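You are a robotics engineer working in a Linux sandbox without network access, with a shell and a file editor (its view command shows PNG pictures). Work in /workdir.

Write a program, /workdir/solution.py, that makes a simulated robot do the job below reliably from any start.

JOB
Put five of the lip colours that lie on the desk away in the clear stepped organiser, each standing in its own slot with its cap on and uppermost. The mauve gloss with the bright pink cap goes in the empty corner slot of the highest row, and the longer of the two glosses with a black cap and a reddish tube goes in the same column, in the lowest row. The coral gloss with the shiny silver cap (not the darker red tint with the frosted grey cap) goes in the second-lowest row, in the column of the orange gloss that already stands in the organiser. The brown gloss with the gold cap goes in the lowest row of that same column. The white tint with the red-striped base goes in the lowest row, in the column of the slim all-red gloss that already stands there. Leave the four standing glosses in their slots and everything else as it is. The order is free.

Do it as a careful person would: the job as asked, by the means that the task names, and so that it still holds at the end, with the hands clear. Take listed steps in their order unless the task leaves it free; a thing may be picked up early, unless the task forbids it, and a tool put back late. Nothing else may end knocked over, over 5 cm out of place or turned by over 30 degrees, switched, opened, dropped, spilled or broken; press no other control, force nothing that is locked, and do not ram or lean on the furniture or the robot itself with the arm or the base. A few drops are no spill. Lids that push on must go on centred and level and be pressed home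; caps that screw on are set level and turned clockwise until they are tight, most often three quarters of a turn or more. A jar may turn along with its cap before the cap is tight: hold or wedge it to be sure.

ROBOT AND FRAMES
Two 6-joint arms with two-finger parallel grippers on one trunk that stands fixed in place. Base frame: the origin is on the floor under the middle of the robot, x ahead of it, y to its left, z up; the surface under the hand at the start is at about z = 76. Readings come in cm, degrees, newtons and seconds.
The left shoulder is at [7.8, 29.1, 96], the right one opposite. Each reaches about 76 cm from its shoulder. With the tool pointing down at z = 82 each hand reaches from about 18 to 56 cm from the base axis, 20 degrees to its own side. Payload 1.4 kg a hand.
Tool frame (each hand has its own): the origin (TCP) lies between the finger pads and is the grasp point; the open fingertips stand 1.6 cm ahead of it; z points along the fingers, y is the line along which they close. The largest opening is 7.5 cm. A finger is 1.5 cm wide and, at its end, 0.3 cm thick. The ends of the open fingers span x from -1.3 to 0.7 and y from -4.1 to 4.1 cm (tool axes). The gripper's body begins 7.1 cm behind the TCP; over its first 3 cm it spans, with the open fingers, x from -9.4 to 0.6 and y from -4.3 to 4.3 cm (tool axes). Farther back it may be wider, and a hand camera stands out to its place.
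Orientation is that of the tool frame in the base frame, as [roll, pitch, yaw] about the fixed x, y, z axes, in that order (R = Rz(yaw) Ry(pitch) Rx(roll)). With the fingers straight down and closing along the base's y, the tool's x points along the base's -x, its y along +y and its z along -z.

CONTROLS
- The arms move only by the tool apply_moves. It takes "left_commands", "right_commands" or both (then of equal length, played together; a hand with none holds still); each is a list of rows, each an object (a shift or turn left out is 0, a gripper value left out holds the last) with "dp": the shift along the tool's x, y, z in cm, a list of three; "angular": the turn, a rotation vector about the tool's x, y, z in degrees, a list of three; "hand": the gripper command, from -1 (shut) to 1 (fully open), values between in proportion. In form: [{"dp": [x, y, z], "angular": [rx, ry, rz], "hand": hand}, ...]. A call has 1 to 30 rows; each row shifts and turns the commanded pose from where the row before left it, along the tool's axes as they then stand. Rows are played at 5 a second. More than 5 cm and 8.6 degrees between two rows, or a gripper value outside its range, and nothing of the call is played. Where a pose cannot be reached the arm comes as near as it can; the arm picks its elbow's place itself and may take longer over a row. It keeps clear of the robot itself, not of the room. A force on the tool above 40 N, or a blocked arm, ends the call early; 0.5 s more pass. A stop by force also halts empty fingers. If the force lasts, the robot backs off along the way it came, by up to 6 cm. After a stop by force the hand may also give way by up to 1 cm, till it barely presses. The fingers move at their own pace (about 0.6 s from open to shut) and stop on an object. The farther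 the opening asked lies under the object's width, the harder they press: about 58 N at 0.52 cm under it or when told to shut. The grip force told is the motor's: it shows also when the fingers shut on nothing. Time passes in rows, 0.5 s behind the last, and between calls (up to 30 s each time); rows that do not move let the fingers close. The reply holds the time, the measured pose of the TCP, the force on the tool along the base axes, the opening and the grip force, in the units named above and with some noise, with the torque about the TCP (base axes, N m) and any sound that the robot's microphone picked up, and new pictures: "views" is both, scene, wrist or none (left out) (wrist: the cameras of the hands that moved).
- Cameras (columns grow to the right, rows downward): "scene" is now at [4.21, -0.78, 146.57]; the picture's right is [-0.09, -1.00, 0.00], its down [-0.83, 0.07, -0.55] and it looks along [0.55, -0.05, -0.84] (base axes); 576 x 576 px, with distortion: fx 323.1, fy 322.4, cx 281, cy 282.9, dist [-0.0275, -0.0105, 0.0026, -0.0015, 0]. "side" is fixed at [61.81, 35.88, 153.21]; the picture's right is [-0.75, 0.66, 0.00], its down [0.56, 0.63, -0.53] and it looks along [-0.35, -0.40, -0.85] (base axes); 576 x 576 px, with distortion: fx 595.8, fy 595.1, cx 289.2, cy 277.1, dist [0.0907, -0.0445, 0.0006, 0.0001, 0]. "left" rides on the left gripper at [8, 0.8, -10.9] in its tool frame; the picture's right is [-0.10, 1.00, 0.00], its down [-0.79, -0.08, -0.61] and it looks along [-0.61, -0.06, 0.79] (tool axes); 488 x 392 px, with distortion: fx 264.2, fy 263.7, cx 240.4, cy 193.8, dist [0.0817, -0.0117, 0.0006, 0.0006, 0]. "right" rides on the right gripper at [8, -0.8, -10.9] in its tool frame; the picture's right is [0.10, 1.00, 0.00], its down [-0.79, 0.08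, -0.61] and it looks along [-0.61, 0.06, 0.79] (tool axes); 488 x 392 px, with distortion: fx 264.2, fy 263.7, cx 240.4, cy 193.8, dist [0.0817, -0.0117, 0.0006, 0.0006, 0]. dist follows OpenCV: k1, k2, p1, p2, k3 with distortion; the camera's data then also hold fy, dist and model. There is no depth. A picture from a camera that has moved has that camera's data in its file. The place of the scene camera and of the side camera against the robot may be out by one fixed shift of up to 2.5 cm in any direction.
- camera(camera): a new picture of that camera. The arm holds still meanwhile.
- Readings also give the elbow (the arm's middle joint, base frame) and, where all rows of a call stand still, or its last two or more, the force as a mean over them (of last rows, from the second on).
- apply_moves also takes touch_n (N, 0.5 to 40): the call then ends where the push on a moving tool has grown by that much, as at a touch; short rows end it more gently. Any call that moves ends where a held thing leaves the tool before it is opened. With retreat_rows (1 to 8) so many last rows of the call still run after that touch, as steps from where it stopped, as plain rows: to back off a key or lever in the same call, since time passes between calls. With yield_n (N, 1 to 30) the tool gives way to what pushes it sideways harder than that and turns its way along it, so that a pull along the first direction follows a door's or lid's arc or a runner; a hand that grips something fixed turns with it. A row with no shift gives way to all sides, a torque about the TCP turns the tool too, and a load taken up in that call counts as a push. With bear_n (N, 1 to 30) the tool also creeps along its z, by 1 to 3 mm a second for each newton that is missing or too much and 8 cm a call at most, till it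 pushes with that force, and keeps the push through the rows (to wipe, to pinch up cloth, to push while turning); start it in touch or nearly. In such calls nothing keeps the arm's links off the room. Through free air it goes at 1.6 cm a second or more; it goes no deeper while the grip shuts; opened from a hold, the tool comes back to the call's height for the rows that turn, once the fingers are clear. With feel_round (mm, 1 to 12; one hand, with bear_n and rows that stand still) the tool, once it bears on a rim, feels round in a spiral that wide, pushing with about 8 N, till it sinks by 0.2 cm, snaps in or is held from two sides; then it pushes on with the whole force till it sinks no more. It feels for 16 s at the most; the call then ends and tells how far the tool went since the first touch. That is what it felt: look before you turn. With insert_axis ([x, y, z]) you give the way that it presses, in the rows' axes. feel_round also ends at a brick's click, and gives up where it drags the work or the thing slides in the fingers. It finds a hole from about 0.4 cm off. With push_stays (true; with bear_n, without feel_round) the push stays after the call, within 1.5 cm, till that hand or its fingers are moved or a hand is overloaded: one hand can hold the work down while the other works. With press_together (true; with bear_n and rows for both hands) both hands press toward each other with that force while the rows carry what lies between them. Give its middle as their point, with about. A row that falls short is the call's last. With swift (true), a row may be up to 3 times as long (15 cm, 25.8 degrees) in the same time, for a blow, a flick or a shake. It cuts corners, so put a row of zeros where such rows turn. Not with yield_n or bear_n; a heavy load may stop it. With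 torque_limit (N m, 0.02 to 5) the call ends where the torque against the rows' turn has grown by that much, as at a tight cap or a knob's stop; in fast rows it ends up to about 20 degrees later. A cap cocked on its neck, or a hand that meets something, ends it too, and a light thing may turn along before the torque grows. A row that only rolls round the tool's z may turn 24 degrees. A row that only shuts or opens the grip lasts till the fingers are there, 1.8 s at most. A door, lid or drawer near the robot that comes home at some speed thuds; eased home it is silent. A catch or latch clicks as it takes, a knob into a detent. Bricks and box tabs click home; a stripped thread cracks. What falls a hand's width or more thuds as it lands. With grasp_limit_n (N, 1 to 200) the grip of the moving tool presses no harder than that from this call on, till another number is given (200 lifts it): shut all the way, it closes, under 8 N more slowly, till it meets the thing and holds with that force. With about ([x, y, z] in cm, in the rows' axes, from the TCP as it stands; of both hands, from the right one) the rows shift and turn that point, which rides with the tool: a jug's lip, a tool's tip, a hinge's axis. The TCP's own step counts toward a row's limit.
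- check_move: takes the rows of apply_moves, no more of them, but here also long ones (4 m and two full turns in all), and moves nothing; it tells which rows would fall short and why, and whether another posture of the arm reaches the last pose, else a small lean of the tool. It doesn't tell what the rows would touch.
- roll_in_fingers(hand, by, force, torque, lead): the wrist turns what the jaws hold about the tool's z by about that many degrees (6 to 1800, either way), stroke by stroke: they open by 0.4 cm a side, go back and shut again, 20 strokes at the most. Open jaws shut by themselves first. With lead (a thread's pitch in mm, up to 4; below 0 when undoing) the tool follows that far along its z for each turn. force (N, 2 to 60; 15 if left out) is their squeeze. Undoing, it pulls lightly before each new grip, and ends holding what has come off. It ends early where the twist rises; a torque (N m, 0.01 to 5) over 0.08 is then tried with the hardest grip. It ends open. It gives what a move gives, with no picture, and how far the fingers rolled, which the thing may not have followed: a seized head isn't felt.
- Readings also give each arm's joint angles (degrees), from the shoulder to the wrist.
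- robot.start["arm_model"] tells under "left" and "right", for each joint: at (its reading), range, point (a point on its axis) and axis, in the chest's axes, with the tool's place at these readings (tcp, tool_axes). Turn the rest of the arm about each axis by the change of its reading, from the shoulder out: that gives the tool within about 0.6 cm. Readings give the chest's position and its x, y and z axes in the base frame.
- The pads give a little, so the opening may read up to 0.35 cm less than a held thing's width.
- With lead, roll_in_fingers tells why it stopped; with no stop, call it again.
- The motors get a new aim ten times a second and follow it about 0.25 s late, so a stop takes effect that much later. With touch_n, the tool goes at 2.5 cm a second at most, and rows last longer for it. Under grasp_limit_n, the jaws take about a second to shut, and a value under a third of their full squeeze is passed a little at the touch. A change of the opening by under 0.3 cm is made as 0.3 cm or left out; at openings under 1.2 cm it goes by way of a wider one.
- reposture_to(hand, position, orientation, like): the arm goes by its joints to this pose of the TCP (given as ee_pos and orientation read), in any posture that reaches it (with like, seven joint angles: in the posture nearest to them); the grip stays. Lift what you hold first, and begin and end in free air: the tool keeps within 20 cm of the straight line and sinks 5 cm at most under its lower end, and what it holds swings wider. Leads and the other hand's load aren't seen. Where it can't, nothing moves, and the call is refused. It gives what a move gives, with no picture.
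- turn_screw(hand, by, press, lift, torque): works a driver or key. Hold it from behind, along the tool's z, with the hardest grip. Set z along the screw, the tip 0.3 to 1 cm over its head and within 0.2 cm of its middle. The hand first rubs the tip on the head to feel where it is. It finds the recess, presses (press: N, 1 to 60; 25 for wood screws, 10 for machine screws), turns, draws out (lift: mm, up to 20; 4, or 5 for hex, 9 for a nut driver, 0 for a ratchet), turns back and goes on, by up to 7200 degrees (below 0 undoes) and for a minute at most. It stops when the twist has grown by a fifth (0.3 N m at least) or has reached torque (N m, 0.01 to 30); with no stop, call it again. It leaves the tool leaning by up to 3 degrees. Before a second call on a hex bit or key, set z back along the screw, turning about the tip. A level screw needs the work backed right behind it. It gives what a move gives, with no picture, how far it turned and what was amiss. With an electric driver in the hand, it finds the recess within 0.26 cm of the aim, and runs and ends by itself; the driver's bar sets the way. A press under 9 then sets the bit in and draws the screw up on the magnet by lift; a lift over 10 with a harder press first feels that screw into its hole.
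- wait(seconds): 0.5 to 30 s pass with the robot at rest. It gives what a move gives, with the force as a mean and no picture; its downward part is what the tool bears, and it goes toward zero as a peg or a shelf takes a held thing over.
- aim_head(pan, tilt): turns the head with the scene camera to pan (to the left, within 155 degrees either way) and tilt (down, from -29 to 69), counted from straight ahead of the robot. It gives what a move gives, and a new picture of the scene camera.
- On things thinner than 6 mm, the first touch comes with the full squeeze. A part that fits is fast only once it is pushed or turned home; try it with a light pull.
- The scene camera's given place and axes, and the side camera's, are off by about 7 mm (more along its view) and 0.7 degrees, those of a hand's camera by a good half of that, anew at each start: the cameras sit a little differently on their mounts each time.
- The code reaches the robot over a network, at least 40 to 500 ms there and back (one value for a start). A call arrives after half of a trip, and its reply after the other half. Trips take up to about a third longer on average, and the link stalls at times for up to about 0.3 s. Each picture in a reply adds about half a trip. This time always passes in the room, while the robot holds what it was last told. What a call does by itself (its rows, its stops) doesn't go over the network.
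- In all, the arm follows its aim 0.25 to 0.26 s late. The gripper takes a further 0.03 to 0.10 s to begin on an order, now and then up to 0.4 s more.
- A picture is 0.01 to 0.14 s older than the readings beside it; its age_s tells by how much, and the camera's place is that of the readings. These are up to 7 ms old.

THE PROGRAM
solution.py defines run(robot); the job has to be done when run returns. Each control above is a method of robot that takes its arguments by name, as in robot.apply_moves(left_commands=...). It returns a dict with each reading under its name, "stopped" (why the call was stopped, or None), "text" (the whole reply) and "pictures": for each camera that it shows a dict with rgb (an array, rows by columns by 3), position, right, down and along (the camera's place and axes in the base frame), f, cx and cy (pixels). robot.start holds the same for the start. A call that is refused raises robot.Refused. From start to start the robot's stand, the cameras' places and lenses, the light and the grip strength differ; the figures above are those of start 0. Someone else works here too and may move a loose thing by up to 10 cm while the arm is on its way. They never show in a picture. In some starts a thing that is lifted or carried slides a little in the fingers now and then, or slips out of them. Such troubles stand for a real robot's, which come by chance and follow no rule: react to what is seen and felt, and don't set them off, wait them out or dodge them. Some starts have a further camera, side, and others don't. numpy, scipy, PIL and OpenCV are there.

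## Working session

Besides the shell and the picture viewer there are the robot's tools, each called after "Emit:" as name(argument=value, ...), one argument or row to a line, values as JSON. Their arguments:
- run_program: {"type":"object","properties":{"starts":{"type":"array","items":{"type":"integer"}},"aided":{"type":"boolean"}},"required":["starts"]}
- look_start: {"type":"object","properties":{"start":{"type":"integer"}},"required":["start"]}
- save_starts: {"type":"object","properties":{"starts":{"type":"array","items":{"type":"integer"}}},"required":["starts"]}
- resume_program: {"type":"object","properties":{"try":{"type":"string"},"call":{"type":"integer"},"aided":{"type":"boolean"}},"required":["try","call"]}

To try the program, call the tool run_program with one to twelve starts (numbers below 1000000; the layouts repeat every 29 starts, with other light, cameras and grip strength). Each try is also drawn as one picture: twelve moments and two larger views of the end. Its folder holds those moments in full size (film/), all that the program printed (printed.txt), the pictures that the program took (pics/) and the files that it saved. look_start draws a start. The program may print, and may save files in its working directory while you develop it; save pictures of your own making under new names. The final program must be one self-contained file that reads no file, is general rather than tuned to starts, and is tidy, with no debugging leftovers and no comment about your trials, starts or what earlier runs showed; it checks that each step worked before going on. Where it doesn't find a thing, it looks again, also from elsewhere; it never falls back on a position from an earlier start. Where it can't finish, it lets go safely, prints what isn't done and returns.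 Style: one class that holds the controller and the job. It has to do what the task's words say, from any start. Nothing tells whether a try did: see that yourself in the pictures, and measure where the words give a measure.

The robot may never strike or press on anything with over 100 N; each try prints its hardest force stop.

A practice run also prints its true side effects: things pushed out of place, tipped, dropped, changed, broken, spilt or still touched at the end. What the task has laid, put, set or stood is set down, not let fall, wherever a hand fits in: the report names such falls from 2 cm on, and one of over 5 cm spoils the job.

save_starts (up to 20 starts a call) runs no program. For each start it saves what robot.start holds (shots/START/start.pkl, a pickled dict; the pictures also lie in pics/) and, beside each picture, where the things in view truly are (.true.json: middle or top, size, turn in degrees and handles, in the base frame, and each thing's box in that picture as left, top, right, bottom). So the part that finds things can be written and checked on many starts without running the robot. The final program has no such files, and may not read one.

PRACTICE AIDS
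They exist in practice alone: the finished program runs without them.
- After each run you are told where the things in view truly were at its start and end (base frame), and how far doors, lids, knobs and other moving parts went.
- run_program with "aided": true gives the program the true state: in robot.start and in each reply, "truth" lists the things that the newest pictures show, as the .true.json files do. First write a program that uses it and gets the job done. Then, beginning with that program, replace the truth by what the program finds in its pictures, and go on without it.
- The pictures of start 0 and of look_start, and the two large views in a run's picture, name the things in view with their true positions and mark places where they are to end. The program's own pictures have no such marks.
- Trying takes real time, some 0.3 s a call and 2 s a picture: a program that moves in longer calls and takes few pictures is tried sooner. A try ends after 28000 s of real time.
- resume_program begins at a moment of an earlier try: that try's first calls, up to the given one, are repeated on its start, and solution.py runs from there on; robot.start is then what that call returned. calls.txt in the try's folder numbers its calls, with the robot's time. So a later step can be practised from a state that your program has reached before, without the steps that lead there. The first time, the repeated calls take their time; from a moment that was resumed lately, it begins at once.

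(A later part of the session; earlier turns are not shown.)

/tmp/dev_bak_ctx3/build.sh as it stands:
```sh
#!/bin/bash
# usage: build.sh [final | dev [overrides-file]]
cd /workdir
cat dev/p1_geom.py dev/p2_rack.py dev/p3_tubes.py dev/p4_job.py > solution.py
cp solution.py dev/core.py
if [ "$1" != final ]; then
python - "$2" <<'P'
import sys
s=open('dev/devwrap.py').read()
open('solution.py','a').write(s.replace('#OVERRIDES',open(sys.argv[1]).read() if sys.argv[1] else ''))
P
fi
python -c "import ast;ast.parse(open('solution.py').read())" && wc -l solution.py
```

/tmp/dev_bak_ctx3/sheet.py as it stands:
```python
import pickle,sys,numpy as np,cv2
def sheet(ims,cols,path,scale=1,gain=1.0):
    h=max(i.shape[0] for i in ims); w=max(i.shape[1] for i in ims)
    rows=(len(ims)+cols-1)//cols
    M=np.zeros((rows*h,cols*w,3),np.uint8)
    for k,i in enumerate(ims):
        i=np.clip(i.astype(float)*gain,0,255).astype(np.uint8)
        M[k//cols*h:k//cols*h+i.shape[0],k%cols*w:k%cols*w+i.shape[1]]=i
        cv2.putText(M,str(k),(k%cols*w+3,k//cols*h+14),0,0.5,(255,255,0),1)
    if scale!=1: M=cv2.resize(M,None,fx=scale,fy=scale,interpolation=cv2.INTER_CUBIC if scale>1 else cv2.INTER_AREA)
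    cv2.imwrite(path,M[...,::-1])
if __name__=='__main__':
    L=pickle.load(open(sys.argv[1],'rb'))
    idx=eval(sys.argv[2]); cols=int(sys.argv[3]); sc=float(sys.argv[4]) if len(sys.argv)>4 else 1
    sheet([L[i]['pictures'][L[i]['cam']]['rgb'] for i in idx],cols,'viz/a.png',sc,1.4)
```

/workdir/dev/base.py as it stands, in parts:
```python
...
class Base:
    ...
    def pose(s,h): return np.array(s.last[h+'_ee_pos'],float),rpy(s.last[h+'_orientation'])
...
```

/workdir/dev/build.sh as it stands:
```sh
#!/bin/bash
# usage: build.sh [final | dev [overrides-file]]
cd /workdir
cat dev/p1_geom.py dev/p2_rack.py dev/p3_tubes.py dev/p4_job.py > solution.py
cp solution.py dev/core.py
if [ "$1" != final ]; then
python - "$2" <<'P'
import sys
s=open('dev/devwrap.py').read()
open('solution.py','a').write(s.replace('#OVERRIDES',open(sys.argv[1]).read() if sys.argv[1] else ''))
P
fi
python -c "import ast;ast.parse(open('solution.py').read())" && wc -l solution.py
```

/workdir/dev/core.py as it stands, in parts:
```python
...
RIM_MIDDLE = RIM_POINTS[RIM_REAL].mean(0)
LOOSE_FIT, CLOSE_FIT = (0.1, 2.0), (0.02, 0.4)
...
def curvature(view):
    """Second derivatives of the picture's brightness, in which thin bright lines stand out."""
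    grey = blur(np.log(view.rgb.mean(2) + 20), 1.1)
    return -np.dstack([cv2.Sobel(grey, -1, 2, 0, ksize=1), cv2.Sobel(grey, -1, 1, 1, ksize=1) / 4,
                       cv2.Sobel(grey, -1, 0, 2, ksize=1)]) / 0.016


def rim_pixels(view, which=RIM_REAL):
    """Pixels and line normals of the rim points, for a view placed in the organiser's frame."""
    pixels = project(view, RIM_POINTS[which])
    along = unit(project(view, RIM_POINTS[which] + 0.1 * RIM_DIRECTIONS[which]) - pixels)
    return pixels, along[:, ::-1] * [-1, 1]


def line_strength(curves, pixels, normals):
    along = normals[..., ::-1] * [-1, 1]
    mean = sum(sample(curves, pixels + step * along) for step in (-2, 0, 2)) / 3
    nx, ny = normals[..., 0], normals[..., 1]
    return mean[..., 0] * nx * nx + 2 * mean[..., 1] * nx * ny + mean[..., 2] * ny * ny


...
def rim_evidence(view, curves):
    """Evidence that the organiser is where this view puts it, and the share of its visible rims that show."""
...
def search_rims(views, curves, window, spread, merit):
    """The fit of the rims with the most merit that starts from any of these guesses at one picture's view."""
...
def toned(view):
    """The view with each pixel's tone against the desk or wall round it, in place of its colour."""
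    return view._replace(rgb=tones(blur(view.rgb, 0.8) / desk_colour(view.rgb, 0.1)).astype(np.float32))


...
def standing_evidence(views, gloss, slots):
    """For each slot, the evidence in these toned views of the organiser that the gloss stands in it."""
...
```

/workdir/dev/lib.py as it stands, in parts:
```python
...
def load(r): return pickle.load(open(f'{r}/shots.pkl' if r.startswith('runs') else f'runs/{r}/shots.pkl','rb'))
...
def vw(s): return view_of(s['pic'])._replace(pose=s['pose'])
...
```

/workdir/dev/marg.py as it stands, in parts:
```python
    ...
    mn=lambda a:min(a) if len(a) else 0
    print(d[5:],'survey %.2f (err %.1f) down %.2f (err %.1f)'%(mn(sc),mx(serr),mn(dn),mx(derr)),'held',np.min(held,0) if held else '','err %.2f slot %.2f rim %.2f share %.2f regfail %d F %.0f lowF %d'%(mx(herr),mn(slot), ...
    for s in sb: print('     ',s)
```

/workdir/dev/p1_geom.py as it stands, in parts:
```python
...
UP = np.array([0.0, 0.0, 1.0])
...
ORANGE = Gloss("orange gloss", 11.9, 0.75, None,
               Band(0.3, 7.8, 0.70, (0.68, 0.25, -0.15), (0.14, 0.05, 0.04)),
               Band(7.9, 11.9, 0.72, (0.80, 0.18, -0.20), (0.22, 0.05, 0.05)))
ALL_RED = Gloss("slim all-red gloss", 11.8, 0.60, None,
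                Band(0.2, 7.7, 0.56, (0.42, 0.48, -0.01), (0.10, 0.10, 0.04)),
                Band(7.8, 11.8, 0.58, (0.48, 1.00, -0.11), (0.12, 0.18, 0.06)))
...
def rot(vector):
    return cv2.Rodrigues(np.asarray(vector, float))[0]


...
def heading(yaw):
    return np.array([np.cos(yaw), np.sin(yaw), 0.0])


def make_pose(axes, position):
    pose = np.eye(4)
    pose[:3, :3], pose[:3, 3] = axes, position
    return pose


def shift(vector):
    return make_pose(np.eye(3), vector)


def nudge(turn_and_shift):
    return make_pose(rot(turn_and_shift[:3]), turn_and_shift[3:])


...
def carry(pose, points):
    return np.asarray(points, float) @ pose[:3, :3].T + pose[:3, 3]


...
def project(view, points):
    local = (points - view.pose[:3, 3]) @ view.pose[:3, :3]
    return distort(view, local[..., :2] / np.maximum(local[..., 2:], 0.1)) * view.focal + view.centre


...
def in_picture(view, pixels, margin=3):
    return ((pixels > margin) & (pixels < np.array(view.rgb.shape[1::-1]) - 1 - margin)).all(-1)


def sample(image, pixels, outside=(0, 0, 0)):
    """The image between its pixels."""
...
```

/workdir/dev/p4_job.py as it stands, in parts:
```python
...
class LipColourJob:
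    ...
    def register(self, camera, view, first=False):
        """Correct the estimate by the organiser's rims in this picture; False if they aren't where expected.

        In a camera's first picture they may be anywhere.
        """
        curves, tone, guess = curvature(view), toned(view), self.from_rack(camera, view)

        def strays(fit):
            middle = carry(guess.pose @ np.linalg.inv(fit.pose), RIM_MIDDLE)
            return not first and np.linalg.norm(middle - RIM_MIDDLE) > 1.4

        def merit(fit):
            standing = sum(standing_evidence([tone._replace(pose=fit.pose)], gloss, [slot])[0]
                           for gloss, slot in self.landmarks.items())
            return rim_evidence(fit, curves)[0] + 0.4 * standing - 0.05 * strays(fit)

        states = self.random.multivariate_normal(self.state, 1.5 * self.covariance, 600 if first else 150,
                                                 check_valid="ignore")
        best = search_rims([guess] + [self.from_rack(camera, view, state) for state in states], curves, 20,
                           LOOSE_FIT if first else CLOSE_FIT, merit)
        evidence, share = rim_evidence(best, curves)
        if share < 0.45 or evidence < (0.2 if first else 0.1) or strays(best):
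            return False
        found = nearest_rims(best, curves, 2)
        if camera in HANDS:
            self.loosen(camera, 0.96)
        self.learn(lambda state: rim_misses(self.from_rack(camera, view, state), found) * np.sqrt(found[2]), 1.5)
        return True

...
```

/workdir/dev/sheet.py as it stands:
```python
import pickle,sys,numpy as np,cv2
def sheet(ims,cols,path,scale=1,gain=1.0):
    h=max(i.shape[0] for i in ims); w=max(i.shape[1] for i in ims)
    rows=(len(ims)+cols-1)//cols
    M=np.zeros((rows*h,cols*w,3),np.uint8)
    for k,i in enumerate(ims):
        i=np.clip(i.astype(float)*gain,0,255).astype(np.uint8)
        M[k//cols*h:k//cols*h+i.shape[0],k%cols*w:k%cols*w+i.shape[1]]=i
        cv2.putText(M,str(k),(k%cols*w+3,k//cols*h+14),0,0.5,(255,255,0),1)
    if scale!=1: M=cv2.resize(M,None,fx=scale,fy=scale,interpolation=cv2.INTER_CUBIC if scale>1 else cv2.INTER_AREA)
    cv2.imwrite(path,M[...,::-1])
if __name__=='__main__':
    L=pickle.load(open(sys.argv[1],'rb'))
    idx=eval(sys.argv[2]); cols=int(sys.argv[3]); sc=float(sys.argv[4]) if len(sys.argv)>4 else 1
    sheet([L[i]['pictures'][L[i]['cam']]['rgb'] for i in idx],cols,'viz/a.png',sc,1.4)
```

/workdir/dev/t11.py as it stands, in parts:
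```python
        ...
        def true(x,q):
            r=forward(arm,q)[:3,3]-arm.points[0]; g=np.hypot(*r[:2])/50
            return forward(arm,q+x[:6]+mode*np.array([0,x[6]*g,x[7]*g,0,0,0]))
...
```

Emit:
run_program(
  starts=[83020,15,16,28,24,27],
  aided=true,
)

```text
start 83020: the program ran to its end; ended at 729 s after 470 calls; force stops 0; side effects: none; picture: runs/025_start83020/film.png
truly, at the start (base frame, cm): pink-cap lip gloss middle [37.6, 21.0, 76.7], turned -90.0 degrees; back row first slot top [68.6, 12.6, 78.7], turned -91.0 degrees; silver-cap lip gloss middle [36.2, -3.0, 76.8], turned -90.0 degrees; second row sixth slot top [63.3, 0.2, 77.1], turned -91.0 degrees; long red black-cap lip gloss middle [36.4, 13.0, 76.8], turned -90.0 degrees; front row first slot top [61.1, 12.7, 76.3], turned -91.0 degrees; red-striped lip tint middle [36.8, 5.0, 76.9], turned -90.0 degrees; front row fourth slot top [60.9, 5.2, 76.3], turned -91.0 degrees; gold-cap lip gloss middle [37.6, -11.0, 76.8], turned -90.0 degrees; front row sixth slot top [60.8, 0.2, 76.3], turned -91.0 degrees; long red black-cap lip gloss cap middle [38.9, 13.0, 76.8], turned -90.0 degrees; silver-cap lip gloss cap middle [38.9, -3.0, 76.8], turned -90.0 degrees; gold-cap lip gloss cap middle [39.8, -11.0, 76.8], turned -90.0 degrees; pink-cap lip gloss cap middle [40.5, 21.0, 76.7], turned -90.0 degrees; red-striped lip tint cap middle [39.7, 5.0, 76.9], turned -90.0 degrees; black lipstick middle [51.8, 13.5, 77.0], turned -166.0 degrees
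truly, at the end (base frame, cm): pink-cap lip gloss middle [68.6, 12.6, 83.3], turned -106.0 degrees; back row first slot top [68.6, 12.6, 78.7], turned -91.0 degrees; silver-cap lip gloss middle [63.4, 0.4, 80.3], turned 33.0 degrees; second row sixth slot top [63.3, 0.2, 77.1], turned -91.0 degrees; long red black-cap lip gloss middle [61.1, 12.7, 79.7], turned -106.0 degrees; front row first slot top [61.1, 12.7, 76.3], turned -91.0 degrees; red-striped lip tint middle [61.0, 5.2, 78.1], turned -177.0 degrees; front row fourth slot top [60.9, 5.2, 76.3], turned -91.0 degrees; gold-cap lip gloss middle [60.7, 0.2, 78.9], turned -63.0 degrees; front row sixth slot top [60.8, 0.2, 76.3], turned -91.0 degrees; teal hair claw middle [56.8, -40.9, 78.7], turned -86.0 degrees; teal hair claw jaw middle [58.8, -40.7, 78.0], turned to -0.0 degrees (shut 0.0, open 50.0); maroon hair claw middle [58.1, -29.1, 78.8], turned -98.0 degrees; maroon hair claw jaw middle [60.1, -29.4, 78.1], turned to -0.0 degrees (shut 0.0, open 50.0); clear box lid middle [64.4, -35.2, 83.8], turned -96.0 degrees; crusted cream lip oil cap middle [60.9, 28.5, 76.8], turned 81.0 degrees
truly, parts that move: teal hair claw jaw turns from 0 (shut) to 50 (open) degrees: -0 at the start, -0 to -0 on the way, -0 at the end; maroon hair claw jaw turns from 0 (shut) to 50 (open) degrees: -0 at the start, -0 to -0 on the way, -0 at the end
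All five lip colours stand in their slots.

start 15: the program ran to its end; ended at 650 s after 455 calls; force stops 0; side effects: none; picture: runs/025_start15/film.png
truly, at the start (base frame, cm): pink-cap lip gloss middle [32.6, 16.0, 76.7], turned -90.0 degrees; back row first slot top [63.6, 7.5, 78.7], turned -91.0 degrees; silver-cap lip gloss middle [31.2, -8.0, 76.8], turned -90.0 degrees; second row sixth slot top [58.3, -4.9, 77.1], turned -91.0 degrees; long red black-cap lip gloss middle [31.4, 8.0, 76.8], turned -90.0 degrees; front row first slot top [56.1, 7.7, 76.3], turned -91.0 degrees; red-striped lip tint middle [31.8, 0.0, 76.9], turned -90.0 degrees; front row fourth slot top [55.9, 0.2, 76.3], turned -91.0 degrees; gold-cap lip gloss middle [32.6, -16.0, 76.8], turned -90.0 degrees; front row sixth slot top [55.8, -4.8, 76.3], turned -91.0 degrees; silver-cap lip gloss cap middle [33.9, -8.0, 76.8], turned -90.0 degrees; gold-cap lip gloss cap middle [34.8, -16.0, 76.8], turned -90.0 degrees; long red black-cap lip gloss cap middle [33.9, 8.0, 76.8], turned -90.0 degrees; pink-cap lip gloss cap middle [35.5, 16.0, 76.7], turned -90.0 degrees; red-striped lip tint cap middle [34.7, 0.0, 76.9], turned -90.0 degrees; black lipstick middle [46.8, 8.5, 77.0], turned -166.0 degrees
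truly, at the end (base frame, cm): pink-cap lip gloss middle [63.7, 7.5, 83.3], turned -127.0 degrees; back row first slot top [63.6, 7.5, 78.7], turned -91.0 degrees; silver-cap lip gloss middle [58.4, -4.8, 80.3], turned -73.0 degrees; second row sixth slot top [58.3, -4.9, 77.1], turned -91.0 degrees; long red black-cap lip gloss middle [56.2, 7.7, 79.7], turned -103.0 degrees; front row first slot top [56.1, 7.7, 76.3], turned -91.0 degrees; red-striped lip tint middle [56.1, 0.2, 78.1], turned -65.0 degrees; front row fourth slot top [55.9, 0.2, 76.3], turned -91.0 degrees; gold-cap lip gloss middle [55.6, -4.9, 78.9], turned -3.0 degrees; front row sixth slot top [55.8, -4.8, 76.3], turned -91.0 degrees; teal hair claw middle [51.8, -45.9, 78.7], turned -86.0 degrees; maroon hair claw middle [53.1, -34.1, 78.8], turned -98.0 degrees; teal hair claw jaw middle [53.8, -45.7, 78.0], turned to -0.0 degrees (shut 0.0, open 50.0); maroon hair claw jaw middle [55.1, -34.4, 78.1], turned to -0.0 degrees (shut 0.0, open 50.0); clear box lid middle [59.4, -40.2, 83.8], turned -96.0 degrees; cream hair claw middle [57.9, -43.0, 78.8], turned -102.0 degrees
truly, parts that move: maroon hair claw jaw turns from 0 (shut) to 50 (open) degrees: -0 at the start, -0 to -0 on the way, -0 at the end; teal hair claw jaw turns from 0 (shut) to 50 (open) degrees: -0 at the start, -0 to -0 on the way, -0 at the end
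All five lip colours stand in their slots.

start 16: the program ran to its end; ended at 639 s after 461 calls; force stops 0; side effects: none; picture: runs/025_start16/film.png
truly, at the start (base frame, cm): pink-cap lip gloss middle [37.6, 11.0, 76.7], turned -90.0 degrees; back row first slot top [68.6, 2.5, 78.7], turned -91.0 degrees; silver-cap lip gloss middle [36.2, -13.0, 76.8], turned -90.0 degrees; second row sixth slot top [63.3, -9.9, 77.1], turned -91.0 degrees; long red black-cap lip gloss middle [36.4, 3.0, 76.8], turned -90.0 degrees; front row first slot top [61.1, 2.7, 76.3], turned -91.0 degrees; red-striped lip tint middle [36.8, -5.0, 76.9], turned -90.0 degrees; front row fourth slot top [60.9, -4.8, 76.3], turned -91.0 degrees; gold-cap lip gloss middle [37.6, -21.0, 76.8], turned -90.0 degrees; front row sixth slot top [60.8, -9.8, 76.3], turned -91.0 degrees; silver-cap lip gloss cap middle [38.9, -13.0, 76.8], turned -90.0 degrees; pink-cap lip gloss cap middle [40.5, 11.0, 76.7], turned -90.0 degrees; gold-cap lip gloss cap middle [39.8, -21.0, 76.8], turned -90.0 degrees; long red black-cap lip gloss cap middle [38.9, 3.0, 76.8], turned -90.0 degrees; red-striped lip tint cap middle [39.7, -5.0, 76.9], turned -90.0 degrees; black lipstick middle [51.8, 3.5, 77.0], turned -166.0 degrees
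truly, at the end (base frame, cm): pink-cap lip gloss middle [68.8, 2.5, 83.3], turned -107.0 degrees; back row first slot top [68.6, 2.5, 78.7], turned -91.0 degrees; silver-cap lip gloss middle [63.5, -9.7, 80.3], turned -76.0 degrees; second row sixth slot top [63.3, -9.9, 77.1], turned -91.0 degrees; long red black-cap lip gloss middle [61.1, 2.6, 79.7], turned -106.0 degrees; front row first slot top [61.1, 2.7, 76.3], turned -91.0 degrees; red-striped lip tint middle [61.0, -4.7, 78.1], turned -64.0 degrees; front row fourth slot top [60.9, -4.8, 76.3], turned -91.0 degrees; gold-cap lip gloss middle [60.7, -9.8, 78.9], turned -84.0 degrees; front row sixth slot top [60.8, -9.8, 76.3], turned -91.0 degrees; maroon hair claw middle [58.1, -39.1, 78.8], turned -98.0 degrees; teal hair claw middle [56.8, -50.9, 78.7], turned -86.0 degrees; maroon hair claw jaw middle [60.1, -39.4, 78.1], turned to -0.0 degrees (shut 0.0, open 50.0); teal hair claw jaw middle [58.8, -50.7, 78.0], turned to -0.0 degrees (shut 0.0, open 50.0); clear box lid middle [64.4, -45.2, 83.8], turned -96.0 degrees
truly, parts that move: maroon hair claw jaw turns from 0 (shut) to 50 (open) degrees: -0 at the start, -0 to -0 on the way, -0 at the end; teal hair claw jaw turns from 0 (shut) to 50 (open) degrees: -0 at the start, -0 to -0 on the way, -0 at the end
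All five lip colours stand in their slots.

start 28: the program ran to its end; ended at 865 s after 472 calls; force stops 0; side effects: none; picture: runs/025_start28/film.png
truly, at the start (base frame, cm): pink-cap lip gloss middle [42.6, 16.0, 76.7], turned -90.0 degrees; back row first slot top [73.6, 7.5, 78.7], turned -91.0 degrees; silver-cap lip gloss middle [41.2, -8.0, 76.8], turned -90.0 degrees; second row sixth slot top [68.3, -4.9, 77.1], turned -91.0 degrees; long red black-cap lip gloss middle [41.4, 8.0, 76.8], turned -90.0 degrees; front row first slot top [66.1, 7.7, 76.3], turned -91.0 degrees; red-striped lip tint middle [41.8, 0.0, 76.9], turned -90.0 degrees; front row fourth slot top [65.9, 0.2, 76.3], turned -91.0 degrees; gold-cap lip gloss middle [42.6, -16.0, 76.8], turned -90.0 degrees; front row sixth slot top [65.8, -4.8, 76.3], turned -91.0 degrees; silver-cap lip gloss cap middle [43.9, -8.0, 76.8], turned -90.0 degrees; gold-cap lip gloss cap middle [44.8, -16.0, 76.8], turned -90.0 degrees; red-striped lip tint cap middle [44.7, 0.0, 76.9], turned -90.0 degrees; long red black-cap lip gloss cap middle [43.9, 8.0, 76.8], turned -90.0 degrees; purple lip cream middle [58.1, -7.3, 76.8], turned -13.0 degrees; purple lip cream cap middle [58.6, -5.2, 76.8], turned -13.0 degrees
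truly, at the end (base frame, cm): pink-cap lip gloss middle [73.8, 7.4, 83.3], turned -107.0 degrees; back row first slot top [73.6, 7.5, 78.7], turned -91.0 degrees; silver-cap lip gloss middle [68.6, -4.7, 80.3], turned -70.0 degrees; second row sixth slot top [68.3, -4.9, 77.1], turned -91.0 degrees; long red black-cap lip gloss middle [66.1, 7.6, 79.7], turned -89.0 degrees; front row first slot top [66.1, 7.7, 76.3], turned -91.0 degrees; red-striped lip tint middle [65.9, 0.2, 78.1], turned -54.0 degrees; front row fourth slot top [65.9, 0.2, 76.3], turned -91.0 degrees; gold-cap lip gloss middle [65.6, -4.8, 78.9], turned -66.0 degrees; front row sixth slot top [65.8, -4.8, 76.3], turned -91.0 degrees; teal hair claw middle [61.8, -45.9, 78.7], turned -86.0 degrees; maroon hair claw middle [63.1, -34.1, 78.8], turned -98.0 degrees
truly, parts that move: maroon hair claw jaw turns from 0 (shut) to 50 (open) degrees: -0 at the start, -0 to -0 on the way, -0 at the end
All five lip colours stand in their slots.

start 24: the program ran to its end; ended at 637 s after 466 calls; force stops 0; side effects: none; picture: runs/025_start24/film.png
truly, at the start (base frame, cm): pink-cap lip gloss middle [37.6, 16.0, 76.7], turned -90.0 degrees; back row first slot top [68.6, 7.5, 78.7], turned -91.0 degrees; silver-cap lip gloss middle [36.2, -8.0, 76.8], turned -90.0 degrees; second row sixth slot top [63.3, -4.9, 77.1], turned -91.0 degrees; long red black-cap lip gloss middle [36.4, 8.0, 76.8], turned -90.0 degrees; front row first slot top [61.1, 7.7, 76.3], turned -91.0 degrees; red-striped lip tint middle [36.8, 0.0, 76.9], turned -90.0 degrees; front row fourth slot top [60.9, 0.2, 76.3], turned -91.0 degrees; gold-cap lip gloss middle [37.6, -16.0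, 76.8], turned -90.0 degrees; front row sixth slot top [60.8, -4.8, 76.3], turned -91.0 degrees; silver-cap lip gloss cap middle [38.9, -8.0, 76.8], turned -90.0 degrees; gold-cap lip gloss cap middle [39.8, -16.0, 76.8], turned -90.0 degrees; red-striped lip tint cap middle [39.7, 0.0, 76.9], turned -90.0 degrees; long red black-cap lip gloss cap middle [38.9, 8.0, 76.8], turned -90.0 degrees; pink-cap lip gloss cap middle [40.5, 16.0, 76.7], turned -90.0 degrees; purple lip cream middle [53.1, -7.3, 76.8], turned -13.0 degrees
truly, at the end (base frame, cm): pink-cap lip gloss middle [68.6, 7.5, 83.3], turned -106.0 degrees; back row first slot top [68.6, 7.5, 78.7], turned -91.0 degrees; silver-cap lip gloss middle [63.4, -4.8, 80.3], turned -71.0 degrees; second row sixth slot top [63.3, -4.9, 77.1], turned -91.0 degrees; long red black-cap lip gloss middle [61.1, 7.6, 79.7], turned -108.0 degrees; front row first slot top [61.1, 7.7, 76.3], turned -91.0 degrees; red-striped lip tint middle [61.0, 0.3, 78.1], turned -58.0 degrees; front row fourth slot top [60.9, 0.2, 76.3], turned -91.0 degrees; gold-cap lip gloss middle [60.8, -4.7, 78.9], turned 41.0 degrees; front row sixth slot top [60.8, -4.8, 76.3], turned -91.0 degrees; teal hair claw middle [56.8, -45.9, 78.7], turned -86.0 degrees; maroon hair claw middle [58.1, -34.1, 78.8], turned -98.0 degrees; teal hair claw jaw middle [58.8, -45.7, 78.0], turned to -0.0 degrees (shut 0.0, open 50.0); maroon hair claw jaw middle [60.1, -34.4, 78.1], turned to -0.0 degrees (shut 0.0, open 50.0); clear box lid middle [64.4, -40.2, 83.8], turned -96.0 degrees
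truly, parts that move: teal hair claw jaw turns from 0 (shut) to 50 (open) degrees: -0 at the start, -0 to -0 on the way, -0 at the end; maroon hair claw jaw turns from 0 (shut) to 50 (open) degrees: -0 at the start, -0 to -0 on the way, -0 at the end
All five lip colours stand in their slots.

start 27: the program ran to its end; ended at 658 s after 456 calls; force stops 0; side effects: none; picture: runs/025_start27/film.png
truly, at the start (base frame, cm): pink-cap lip gloss middle [37.6, 21.0, 76.7], turned -90.0 degrees; back row first slot top [68.6, 12.5, 78.7], turned -91.0 degrees; silver-cap lip gloss middle [36.2, -3.0, 76.8], turned -90.0 degrees; second row sixth slot top [63.3, 0.1, 77.1], turned -91.0 degrees; long red black-cap lip gloss middle [36.4, 13.0, 76.8], turned -90.0 degrees; front row first slot top [61.1, 12.7, 76.3], turned -91.0 degrees; red-striped lip tint middle [36.9, 5.0, 76.9], turned -90.0 degrees; front row fourth slot top [60.9, 5.2, 76.3], turned -91.0 degrees; gold-cap lip gloss middle [37.6, -11.0, 76.8], turned -90.0 degrees; front row sixth slot top [60.8, 0.2, 76.3], turned -91.0 degrees; gold-cap lip gloss cap middle [39.8, -11.0, 76.8], turned -90.0 degrees; silver-cap lip gloss cap middle [38.9, -3.0, 76.8], turned -90.0 degrees; long red black-cap lip gloss cap middle [38.9, 13.0, 76.8], turned -90.0 degrees; red-striped lip tint cap middle [39.7, 5.0, 76.9], turned -90.0 degrees; pink-cap lip gloss cap middle [40.5, 21.0, 76.7], turned -90.0 degrees; black lipstick middle [51.8, 13.5, 77.0], turned -166.0 degrees
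truly, at the end (base frame, cm): pink-cap lip gloss middle [68.6, 12.5, 83.3], turned -161.0 degrees; back row first slot top [68.6, 12.5, 78.7], turned -91.0 degrees; silver-cap lip gloss middle [63.3, 0.2, 80.3], turned -42.0 degrees; second row sixth slot top [63.3, 0.1, 77.1], turned -91.0 degrees; long red black-cap lip gloss middle [61.1, 12.7, 79.7], turned -101.0 degrees; front row first slot top [61.1, 12.7, 76.3], turned -91.0 degrees; red-striped lip tint middle [61.1, 5.1, 78.1], turned -112.0 degrees; front row fourth slot top [60.9, 5.2, 76.3], turned -91.0 degrees; gold-cap lip gloss middle [60.7, 0.2, 78.9], turned -55.0 degrees; front row sixth slot top [60.8, 0.2, 76.3], turned -91.0 degrees; teal hair claw middle [56.8, -40.9, 78.7], turned -86.0 degrees; teal hair claw jaw middle [58.8, -40.7, 78.0], turned to -0.0 degrees (shut 0.0, open 50.0); maroon hair claw middle [58.1, -29.1, 78.8], turned -98.0 degrees; maroon hair claw jaw middle [60.1, -29.4, 78.1], turned to -0.0 degrees (shut 0.0, open 50.0); clear box lid middle [64.4, -35.2, 83.8], turned -96.0 degrees; crusted cream lip oil cap middle [60.9, 28.5, 76.8], turned 81.0 degrees
truly, parts that move: teal hair claw jaw turns from 0 (shut) to 50 (open) degrees: -0 at the start, -0 to -0 on the way, -0 at the end; maroon hair claw jaw turns from 0 (shut) to 50 (open) degrees: -0 at the start, -0 to -0 on the way, -0 at the end
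All five lip colours stand in their slots.
```

```bash
cd /workdir; python dev/marg.py 025; python dev/marg.py 013; grep -h "^#" runs/025_start28/log.txt | sed -n 10,60p | cut -c1-170
```

```text
025_start15 survey 0.44 (err 1.0) down 0.52 (err 1.0) held [0.35 0.3 ] err 0.26 slot 0.43 rim 0.11 share 0.55 regfail 2 F 7 lowF 0
025_start16 survey 0.43 (err 1.7) down 0.51 (err 0.8) held [0.33 0.28] err 0.25 slot 0.45 rim 0.15 share 0.50 regfail 1 F 10 lowF 0
025_start24 survey 0.43 (err 1.8) down 0.50 (err 1.1) held [0.34 0.27] err 0.22 slot 0.43 rim 0.18 share 0.60 regfail 1 F 14 lowF 0
025_start27 survey 0.42 (err 0.5) down 0.53 (err 1.1) held [0.33 0.26] err 0.19 slot 0.46 rim 0.15 share 0.49 regfail 1 F 10 lowF 0
025_start28 survey 0.42 (err 2.8) down 0.51 (err 1.5) held [0.3  0.31] err 0.17 slot 0.44 rim 0.21 share 0.57 regfail 3 F 17 lowF 1
025_start83020 survey 0.47 (err 2.4) down 0.53 (err 1.4) held [0.32 0.28] err 0.19 slot 0.42 rim 0.13 share 0.51 regfail 2 F 14 lowF 0
013_start12 survey 0.47 (err 1.0) down 0.54 (err 0.8) held [0.29 0.32] err 0.18 slot 0.48 rim 0.16 share 0.63 regfail 2 F 17 lowF 1
013_start13 survey 0.46 (err 2.0) down 0.53 (err 1.1) held [0.33 0.31] err 0.32 slot 0.09 rim 0.07 share 0.61 regfail 2 F 14 lowF 2
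      the coral gloss with the silver cap has slid too far in the fingers #214
      the right arm stopped in row 3 (right hand): the held thing left the tool; the commanded pose is
013_start5 survey 0.44 (err 0.8) down 0.50 (err 1.4) held [0.33 0.32] err 0.19 slot 0.46 rim 0.11 share 0.61 regfail 2 F 12 lowF 2
013_start6 survey 0.42 (err 2.1) down 0.50 (err 1.2) held [0.31 0.32] err 0.23 slot 0.00 rim 0.12 share 0.57 regfail 3 F 10 lowF 4
      the mauve gloss with the pink cap has slid too far in the fingers #72
      the mauve gloss with the pink cap has slid too far in the fingers #113
013_start8 survey 0.46 (err 1.6) down 0.51 (err 0.7) held [0.32 0.34] err 0.24 slot 0.46 rim 0.22 share 0.55 regfail 4 F 15 lowF 1
013_start9 survey 0.48 (err 1.5) down 0.52 (err 1.0) held [0.31 0.32] err 0.20 slot 0.09 rim 0.15 share 0.61 regfail 2 F 13 lowF 2
      the right arm stopped in row 5 (right hand): the held thing left the tool; the commanded pose is
      the right arm stopped in row 4 (right hand): the held thing left the tool; the commanded pose is
#32 t66 r n20  [22.69, -39.95, 96.88] F [2.6, -1.9, -0.5] o 7.5 0.0  
#45 t80 l n14  [42.19, 15.75, 86.06] F [1.4, 1.0, 1.9] o 7.5 0.0  
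#48 t84 l n3  [43.82, 15.31, 80.97] F [-5.4, 1.5, -0.2] o 7.5 0.0  
#51 t88 l n2  [43.99, 15.3, 80.91] F [-1.0, 1.1, 1.6] o 3.22 0.1  
#52 t90 l n3  [44.07, 15.37, 78.8] F [-0.3, -0.3, 1.0] o 3.22 0.1  
#53 t91 l n2  [43.94, 15.59, 78.6] F [0.0, -0.1, 1.4] o 3.22 0.1  
#54 t95 l n14 {'bear_n': 2} [43.98, 15.56, 77.53] F [-0.1, -0.7, 4.7] o 3.2 0.0  
#55 t97 l n6 {'bear_n': 2} [43.98, 15.55, 77.53] F [-0.3, -0.8, 5.0] o 3.2 0.3  
#56 t99 l n2 {'grasp_limit_n': 45} [44.02, 15.63, 77.49] F [-3.9, 1.0, 4.9] o 1.26 37.5  
#57 t102 l n7  [43.43, 15.83, 81.37] F [-0.2, 0.1, -3.3] o 1.26 37.3  
#58 t105 l n12  [30.73, 26.99, 83.87] F [3.4, 0.5, -2.3] o 1.26 37.5  
#59 t107 l n2 {'grasp_limit_n': 9} [30.7, 26.94, 83.91] F [0.3, 0.4, -0.8] o 1.32 12.6  
#60 t109 l n5  [30.88, 27.09, 80.46] F [0.6, -1.8, 2.0] o 1.32 12.4  
#61 t110 l n3  [30.45, 26.86, 78.72] F [-0.5, -0.5, 0.8] o 1.32 12.3  
#62 t114 l n14 {'bear_n': 2} [30.67, 26.92, 77.44] F [-2.4, 0.6, 5.6] o 1.32 12.0  
#63 t116 l n6 {'bear_n': 2} [30.67, 26.93, 77.44] F [-1.4, 0.2, 5.6] o 1.32 12.3  
#64 t118 l n2  [30.95, 26.74, 77.46] F [-0.7, 0.4, 4.0] o 2.4 0.2  
#65 t120 l n5  [30.24, 26.74, 82.57] F [0.1, 0.0, -3.1] o 2.4 0.1  
#66 t124 r n18  [58.94, -7.25, 99.51] F [-8.3, -2.3, -3.4] o 7.5 0.0  
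#69 t129 l n4  [31.11, 27.75, 85.46] F [-3.5, -1.4, 0.1] o 7.48 0.1  
#72 t133 l n3  [30.94, 27.79, 80.49] F [0.3, -0.6, 1.8] o 7.48 0.1  
#75 t140 l n2  [30.8, 27.69, 80.34] F [-1.6, -0.8, 0.5] o 3.28 0.1  
#76 t142 l n3  [31.19, 27.82, 78.7] F [0.3, -0.7, 1.4] o 3.28 0.1  
#77 t143 l n2  [30.87, 27.75, 78.36] F [-0.4, -0.2, 0.6] o 3.28 0.0  
#78 t147 l n14 {'bear_n': 2} [30.81, 27.75, 77.48] F [-0.7, 0.5, 5.8] o 3.28 0.1  
#79 t149 l n6 {'bear_n': 2} [30.81, 27.74, 77.47] F [-0.7, -0.3, 6.6] o 3.28 0.1  
#80 t151 l n2 {'grasp_limit_n': 45} [30.59, 27.83, 77.45] F [-2.7, -0.1, 6.2] o 1.26 44.7  
#81 t153 l n7  [30.37, 27.73, 82.22] F [0.9, 1.0, -2.8] o 1.26 45.0  
#82 t159 l n23  [66.66, 9.72, 94.32] F [-6.7, 3.3, 0.0] o 1.26 43.9  
#87 t167 l n9  [72.81, 7.05, 92.63] F [-15.6, 6.0, -0.6] o 1.26 44.9  
#121 t217 l n2  [72.67, 7.42, 86.12] F [-1.6, 0.3, 2.0] o 2.36 0.0  
#122 t221 l n16  [65.04, 10.09, 89.88] F [6.5, -1.9, -1.1] o 2.36 0.2  
#125 t227 l n9  [59.28, 12.0, 92.63] F [4.6, -1.9, -2.4] o 2.36 0.1  
#126 t229 l n2  [59.28, 12.09, 92.62] F [1.9, -1.7, -1.8] o 7.48 0.0  
#127 t233 l n17  [21.99, 40.02, 98.31] F [-2.2, -2.1, -0.8] o 7.48 0.0  
#128 t238 r n18  [23.05, -40.31, 97.51] F [1.3, -1.1, 1.7] o 7.5 0.1  
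#139 t248 l n16  [41.32, 7.55, 85.88] F [-2.7, 1.9, -0.5] o 7.48 0.1  
#142 t252 l n3  [42.4, 7.24, 80.71] F [-7.7, 4.8, 1.3] o 7.48 0.0  
#145 t257 l n2  [42.68, 7.35, 80.74] F [-4.3, 1.5, 0.3] o 3.4 0.1  
#146 t258 l n3  [42.78, 7.31, 78.7] F [0.4, 0.5, 1.4] o 3.4 0.0  
#147 t260 l n2  [42.58, 7.45, 78.37] F [-0.4, -0.1, 1.0] o 3.4 0.1  
#148 t264 l n14 {'bear_n': 2} [42.69, 7.44, 77.62] F [-1.3, 0.6, 5.4] o 3.4 0.1  
#149 t266 l n6 {'bear_n': 2} [42.69, 7.43, 77.62] F [-0.9, -0.3, 5.2] o 3.4 0.1  
#150 t268 l n2 {'grasp_limit_n': 45} [42.77, 7.49, 77.62] F [-5.3, 2.9, 4.9] o 1.5 45.7  
#151 t270 l n8  [42.28, 7.8, 81.17] F [1.8, -0.2, -2.1] o 1.5 45.9  
#152 t274 l n13  [30.85, 26.82, 84.14] F [4.0, -0.4, -0.2] o 1.5 45.6  
#153 t276 l n2 {'grasp_limit_n': 9} [30.84, 26.8, 84.18] F [3.0, -1.0, -1.6] o 1.56 13.1  
#154 t278 l n6  [30.91, 26.98, 80.45] F [1.0, -0.7, 1.5] o 1.56 12.7  
#155 t279 l n3  [30.72, 26.98, 78.86] F [-0.6, -0.5, 1.7] o 1.56 12.7  
#156 t283 l n14 {'bear_n': 2} [30.74, 27.01, 77.45] F [-1.5, 0.2, 4.9] o 1.56 13.2  
#157 t285 l n6 {'bear_n': 2} [30.74, 27.02, 77.43] F [-2.1, -0.1, 6.0] o 1.56 13.3  
```

```bash
cd /workdir && python - <<'E'
import re,glob,numpy as np
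for run in ('025','013','017'):
    W=[];O=[]
    for d in sorted(glob.glob(f'runs/{run}*')):
        L=open(d+'/log.txt').read().split('\n')
        regs=[]
        for l in L:
            if m:=re.search(r'pic(\d+) reg (\w+) (first)? (True|False) \[([^]]*)\]',l): regs.append((int(m[1]),m[2],m[4]=='True',*map(float,m[5].split())))
            if 'held e' in l:
                W.append((d[5:],*regs[-2])); O.append((d[5:],*regs[-1]))
        if run=='025': print(d[5:],[r for r in regs if not r[2] or r[4]<0.56])
    for n,A in (('watcher',W),('own',O)):
        a=np.array([x[4:] for x in A]); print(run,n,len(a),'fails',sum(not x[3] for x in A),'ev',np.percentile(a[:,0],[0,5,50]),'share',np.percentile(a[:,1],[0,5,50]))
E
```

```text
025_start15 [(17, 'left', False, -0.14, -0.77), (20, 'left', False, -0.04, -0.02), (66, 'right', True, 0.22, 0.55), (74, 'right', True, 0.23, 0.55)]
025_start16 [(19, 'left', False, 0.01, 0.37), (79, 'right', True, 0.17, 0.5)]
025_start24 [(19, 'left', False, 0.02, 0.49)]
025_start27 [(19, 'left', False, 0.0, 0.34), (74, 'right', True, 0.21, 0.53), (76, 'right', True, 0.16, 0.49)]
025_start28 [(17, 'left', False, -0.0, 0.28), (20, 'left', False, 0.0, 0.0), (22, 'left', False, -0.14, -0.56)]
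025_start83020 [(19, 'left', False, 0.0, 0.35), (21, 'left', False, -0.02, 0.2), (67, 'right', True, 0.19, 0.51)]
025 watcher 91 fails 0 ev [0.16 0.22 0.42] share [0.49 0.6  0.82]
025 own 91 fails 8 ev [-0.14  0.    0.35] share [-0.56   0.345  0.76 ]
013 watcher 75 fails 0 ev [0.23 0.3  0.39] share [0.61  0.667 0.87 ]
013 own 75 fails 13 ev [-0.1   -0.043  0.3  ] share [-0.33  -0.243  0.76 ]
017 watcher 94 fails 0 ev [0.19 0.25 0.39] share [0.54  0.623 0.84 ]
017 own 94 fails 10 ev [-0.14   -0.0175  0.335 ] share [-0.68    0.0665  0.75  ]
```

```bash
cd /workdir && cat > dev/x1.py <<'E'
exec(open('dev/lib.py').read())
ims=[]
for run,i in (('025_start27',76),('025_start16',79),('025_start83020',67),('025_start15',66)):
    s=load(run)['shots'][i]; v=vw(s); v=v._replace(pose=np.linalg.inv(s['rack'])@v.pose)
    curves=curvature(v); pixels,normals=rim_pixels(v)
    shown=np.clip(line_strength(curves,pixels,normals),-1,1); grey=v.rgb.mean(2)
    vis=in_picture(v,pixels)&(sample(grey,pixels)>0.45*np.percentile(grey,75))
    c=project(v,RIM_MIDDLE).astype(int); x0,y0=max(0,c[0]-110),max(0,c[1]-80)
    im=cv2.resize(np.uint8(np.clip(v.rgb*1.4,0,255))[y0:y0+160,x0:x0+220],None,fx=4,fy=4,interpolation=cv2.INTER_CUBIC)
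    for p,a,b in zip(pixels,shown,vis):
        cv2.circle(im,tuple(((p-[x0,y0]+.5)*4).astype(int).tolist()),2,(0,0,255) if not b else (0,255,0) if a>.5 else (255,0,0),-1)
    ims.append(im[::-1,::-1]); print(s['tag'],s.get('kind'),rim_evidence(v,curves))
sheet(ims,2,'viz/a.png')
E
python dev/x1.py
```

```text
red-striped lip tint held (np.float64(0.16083394601351322), np.float64(0.48924260997297875))
red-striped lip tint held (np.float64(0.17194123087649119), np.float64(0.5016905744839728))
gold-cap lip gloss held (np.float64(0.19374253494193386), np.float64(0.514271074996033))
gold-cap lip gloss held (np.float64(0.22430588540115762), np.float64(0.553421682888779))
```

View /workdir/viz/a.png

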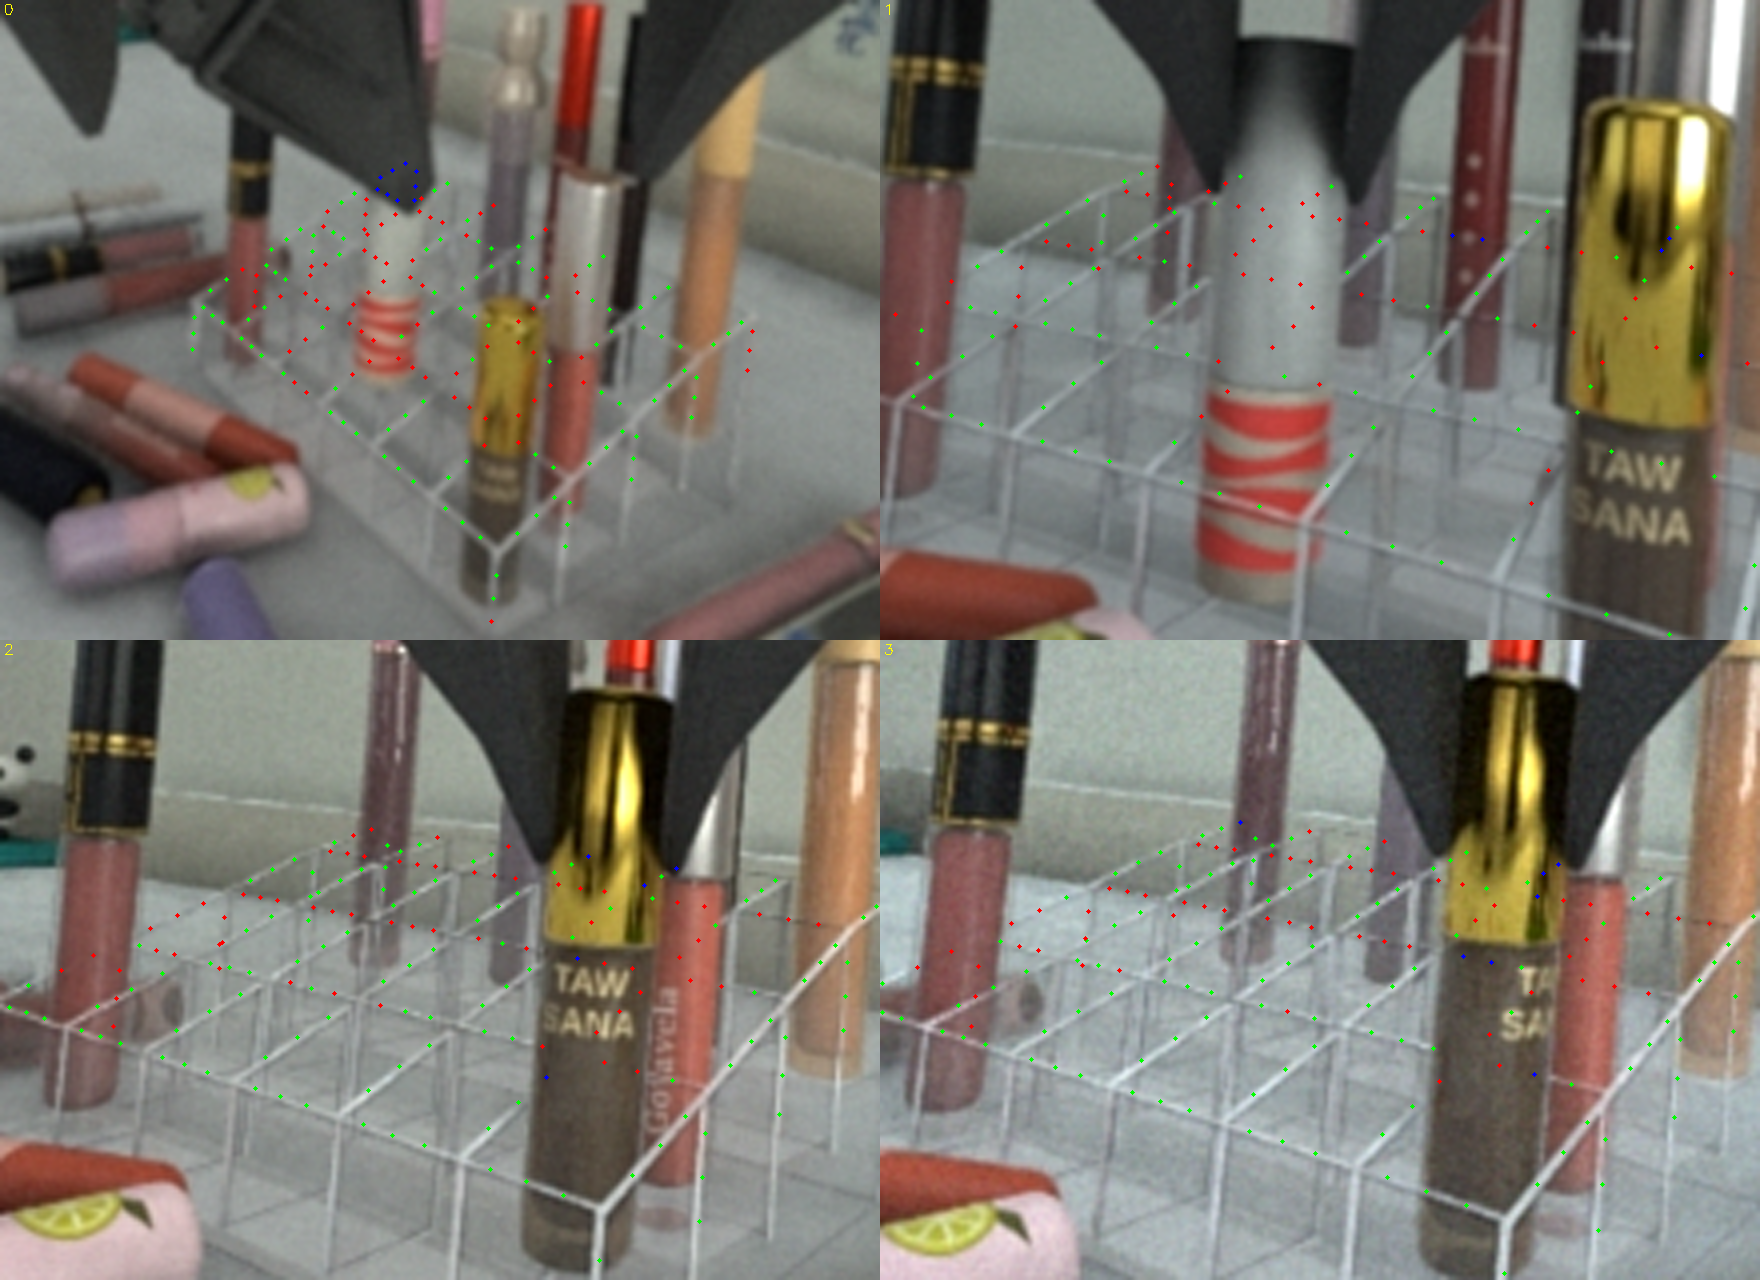

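```bash
cd /workdir && cat > dev/x2.py <<'E'
exec(open('dev/lib.py').read())
rng=np.random.default_rng(int(sys.argv[1]))
landmarks={ORANGE:(3,5),ALL_RED:(3,3)}
out=[]
for run in sorted(glob.glob('runs/025_*')):
    S=[s for s in load(run)['shots'] if s.get('kind')=='held' and s['cam']!=s['holder']]
    for k in rng.choice(len(S),9):
        s=S[k]; v=vw(s); true=v._replace(pose=np.linalg.inv(s['rack'])@v.pose)
        d=rng.uniform(1.5,10)*heading(rng.uniform(0,7)); yaw=rng.normal()*0.1
        guess=true._replace(pose=shift(d)@make_pose(rot(yaw*UP),0)@true.pose)
        curves,tone=curvature(v),toned(v)
        def strays(fit): return np.linalg.norm(carry(guess.pose@np.linalg.inv(fit.pose),RIM_MIDDLE)-RIM_MIDDLE)>1.4
        def merit(fit):
            standing=sum(standing_evidence([tone._replace(pose=fit.pose)],g,[sl])[0] for g,sl in landmarks.items())
            return rim_evidence(fit,curves)[0]+0.4*standing-0.05*strays(fit)
        G=[guess]+[guess._replace(pose=make_pose(rot(rng.normal()*0.02*UP),rng.normal(size=3)*[.4,.4,.1])@guess.pose@nudge(rng.normal(size=6)*np.repeat([.01,.2],3))) for _ in range(150)]
        best=search_rims(G,curves,20,CLOSE_FIT,merit); e,sh=rim_evidence(best,curves)
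        if not strays(best): print(run[-8:],'d',d[:2],'e %.2f share %.2f'%(e,sh),'err %.1f'%np.linalg.norm(carry(true.pose@np.linalg.inv(best.pose),RIM_MIDDLE)-RIM_MIDDLE),flush=True)
E
(OMP_NUM_THREADS=1 python dev/x2.py 1 > /tmp/a1 &  OMP_NUM_THREADS=1 python dev/x2.py 2 > /tmp/a2; wait); cat /tmp/a1 /tmp/a2 | sort -t e -k3 | awk '{print}' | cut -c1-100
```

```text
_start16 d [7.6 4.3] e -0.04 share 0.02 err 8.8
_start16 d [ 5.08 -7.34] e -0.10 share 0.10 err 9.1
_start27 d [-4.63  6.52] e -0.14 share 0.17 err 8.2
_start27 d [2.05 1.64] e -0.11 share 0.20 err 2.3
_start24 d [ 1.17 -7.23] e -0.07 share 0.21 err 7.8
art83020 d [ 6.88 -2.14] e -0.02 share 0.26 err 6.8
_start15 d [-3.67 -6.8 ] e -0.04 share 0.28 err 7.6
_start24 d [ 9.76 -2.18] e -0.01 share 0.31 err 10.0
art83020 d [8.   4.06] e 0.00 share 0.33 err 9.1
_start28 d [-4.4  -5.42] e 0.01 share 0.34 err 5.6
_start24 d [5.83 4.61] e 0.04 share 0.36 err 7.6
art83020 d [ 4.28 -7.01] e 0.01 share 0.37 err 8.2
_start24 d [-6.24  1.76] e 0.04 share 0.38 err 5.7
_start27 d [ 0.69 -8.3 ] e 0.02 share 0.39 err 7.3
_start15 d [2.74 8.65] e 0.09 share 0.46 err 9.6
_start15 d [8.98 3.2 ] e 0.03 share 0.54 err 9.4
_start28 d [-1.28  6.13] e 0.32 share 0.75 err 5.2
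```

```bash
cd /workdir && sed -i 's/if share < 0.45 or evidence/if share < 0.4 or evidence/' dev/p4_job.py && dev/build.sh final && cp solution.py dev/final_v2.py && awk 'length>120' solution.py | wc -l && python - <<'E'
exec(open('dev/lib.py').read())
for run in sorted(glob.glob('runs/025_*')):
    last={}; out=[]
    for i,s in enumerate(load(run)['shots']):
        for t in s['truth'] or []:
            p=np.array(t.get('centre',t.get('top')))
            if t['name'] in last and np.linalg.norm(p-last[t['name']][0])>0.6 and not any(t['name'].startswith(x) for x in (s['tag'],last[t['name']][1]) if x): out.append((i,t['name'],last[t['name']][0],p))
            last[t['name']]=(p,s['tag'])
    print(run,out[:4])
E
```

```text
1281 solution.py
0
runs/025_start15 []
runs/025_start16 []
runs/025_start24 []
runs/025_start27 []
runs/025_start28 []
runs/025_start83020 []
```

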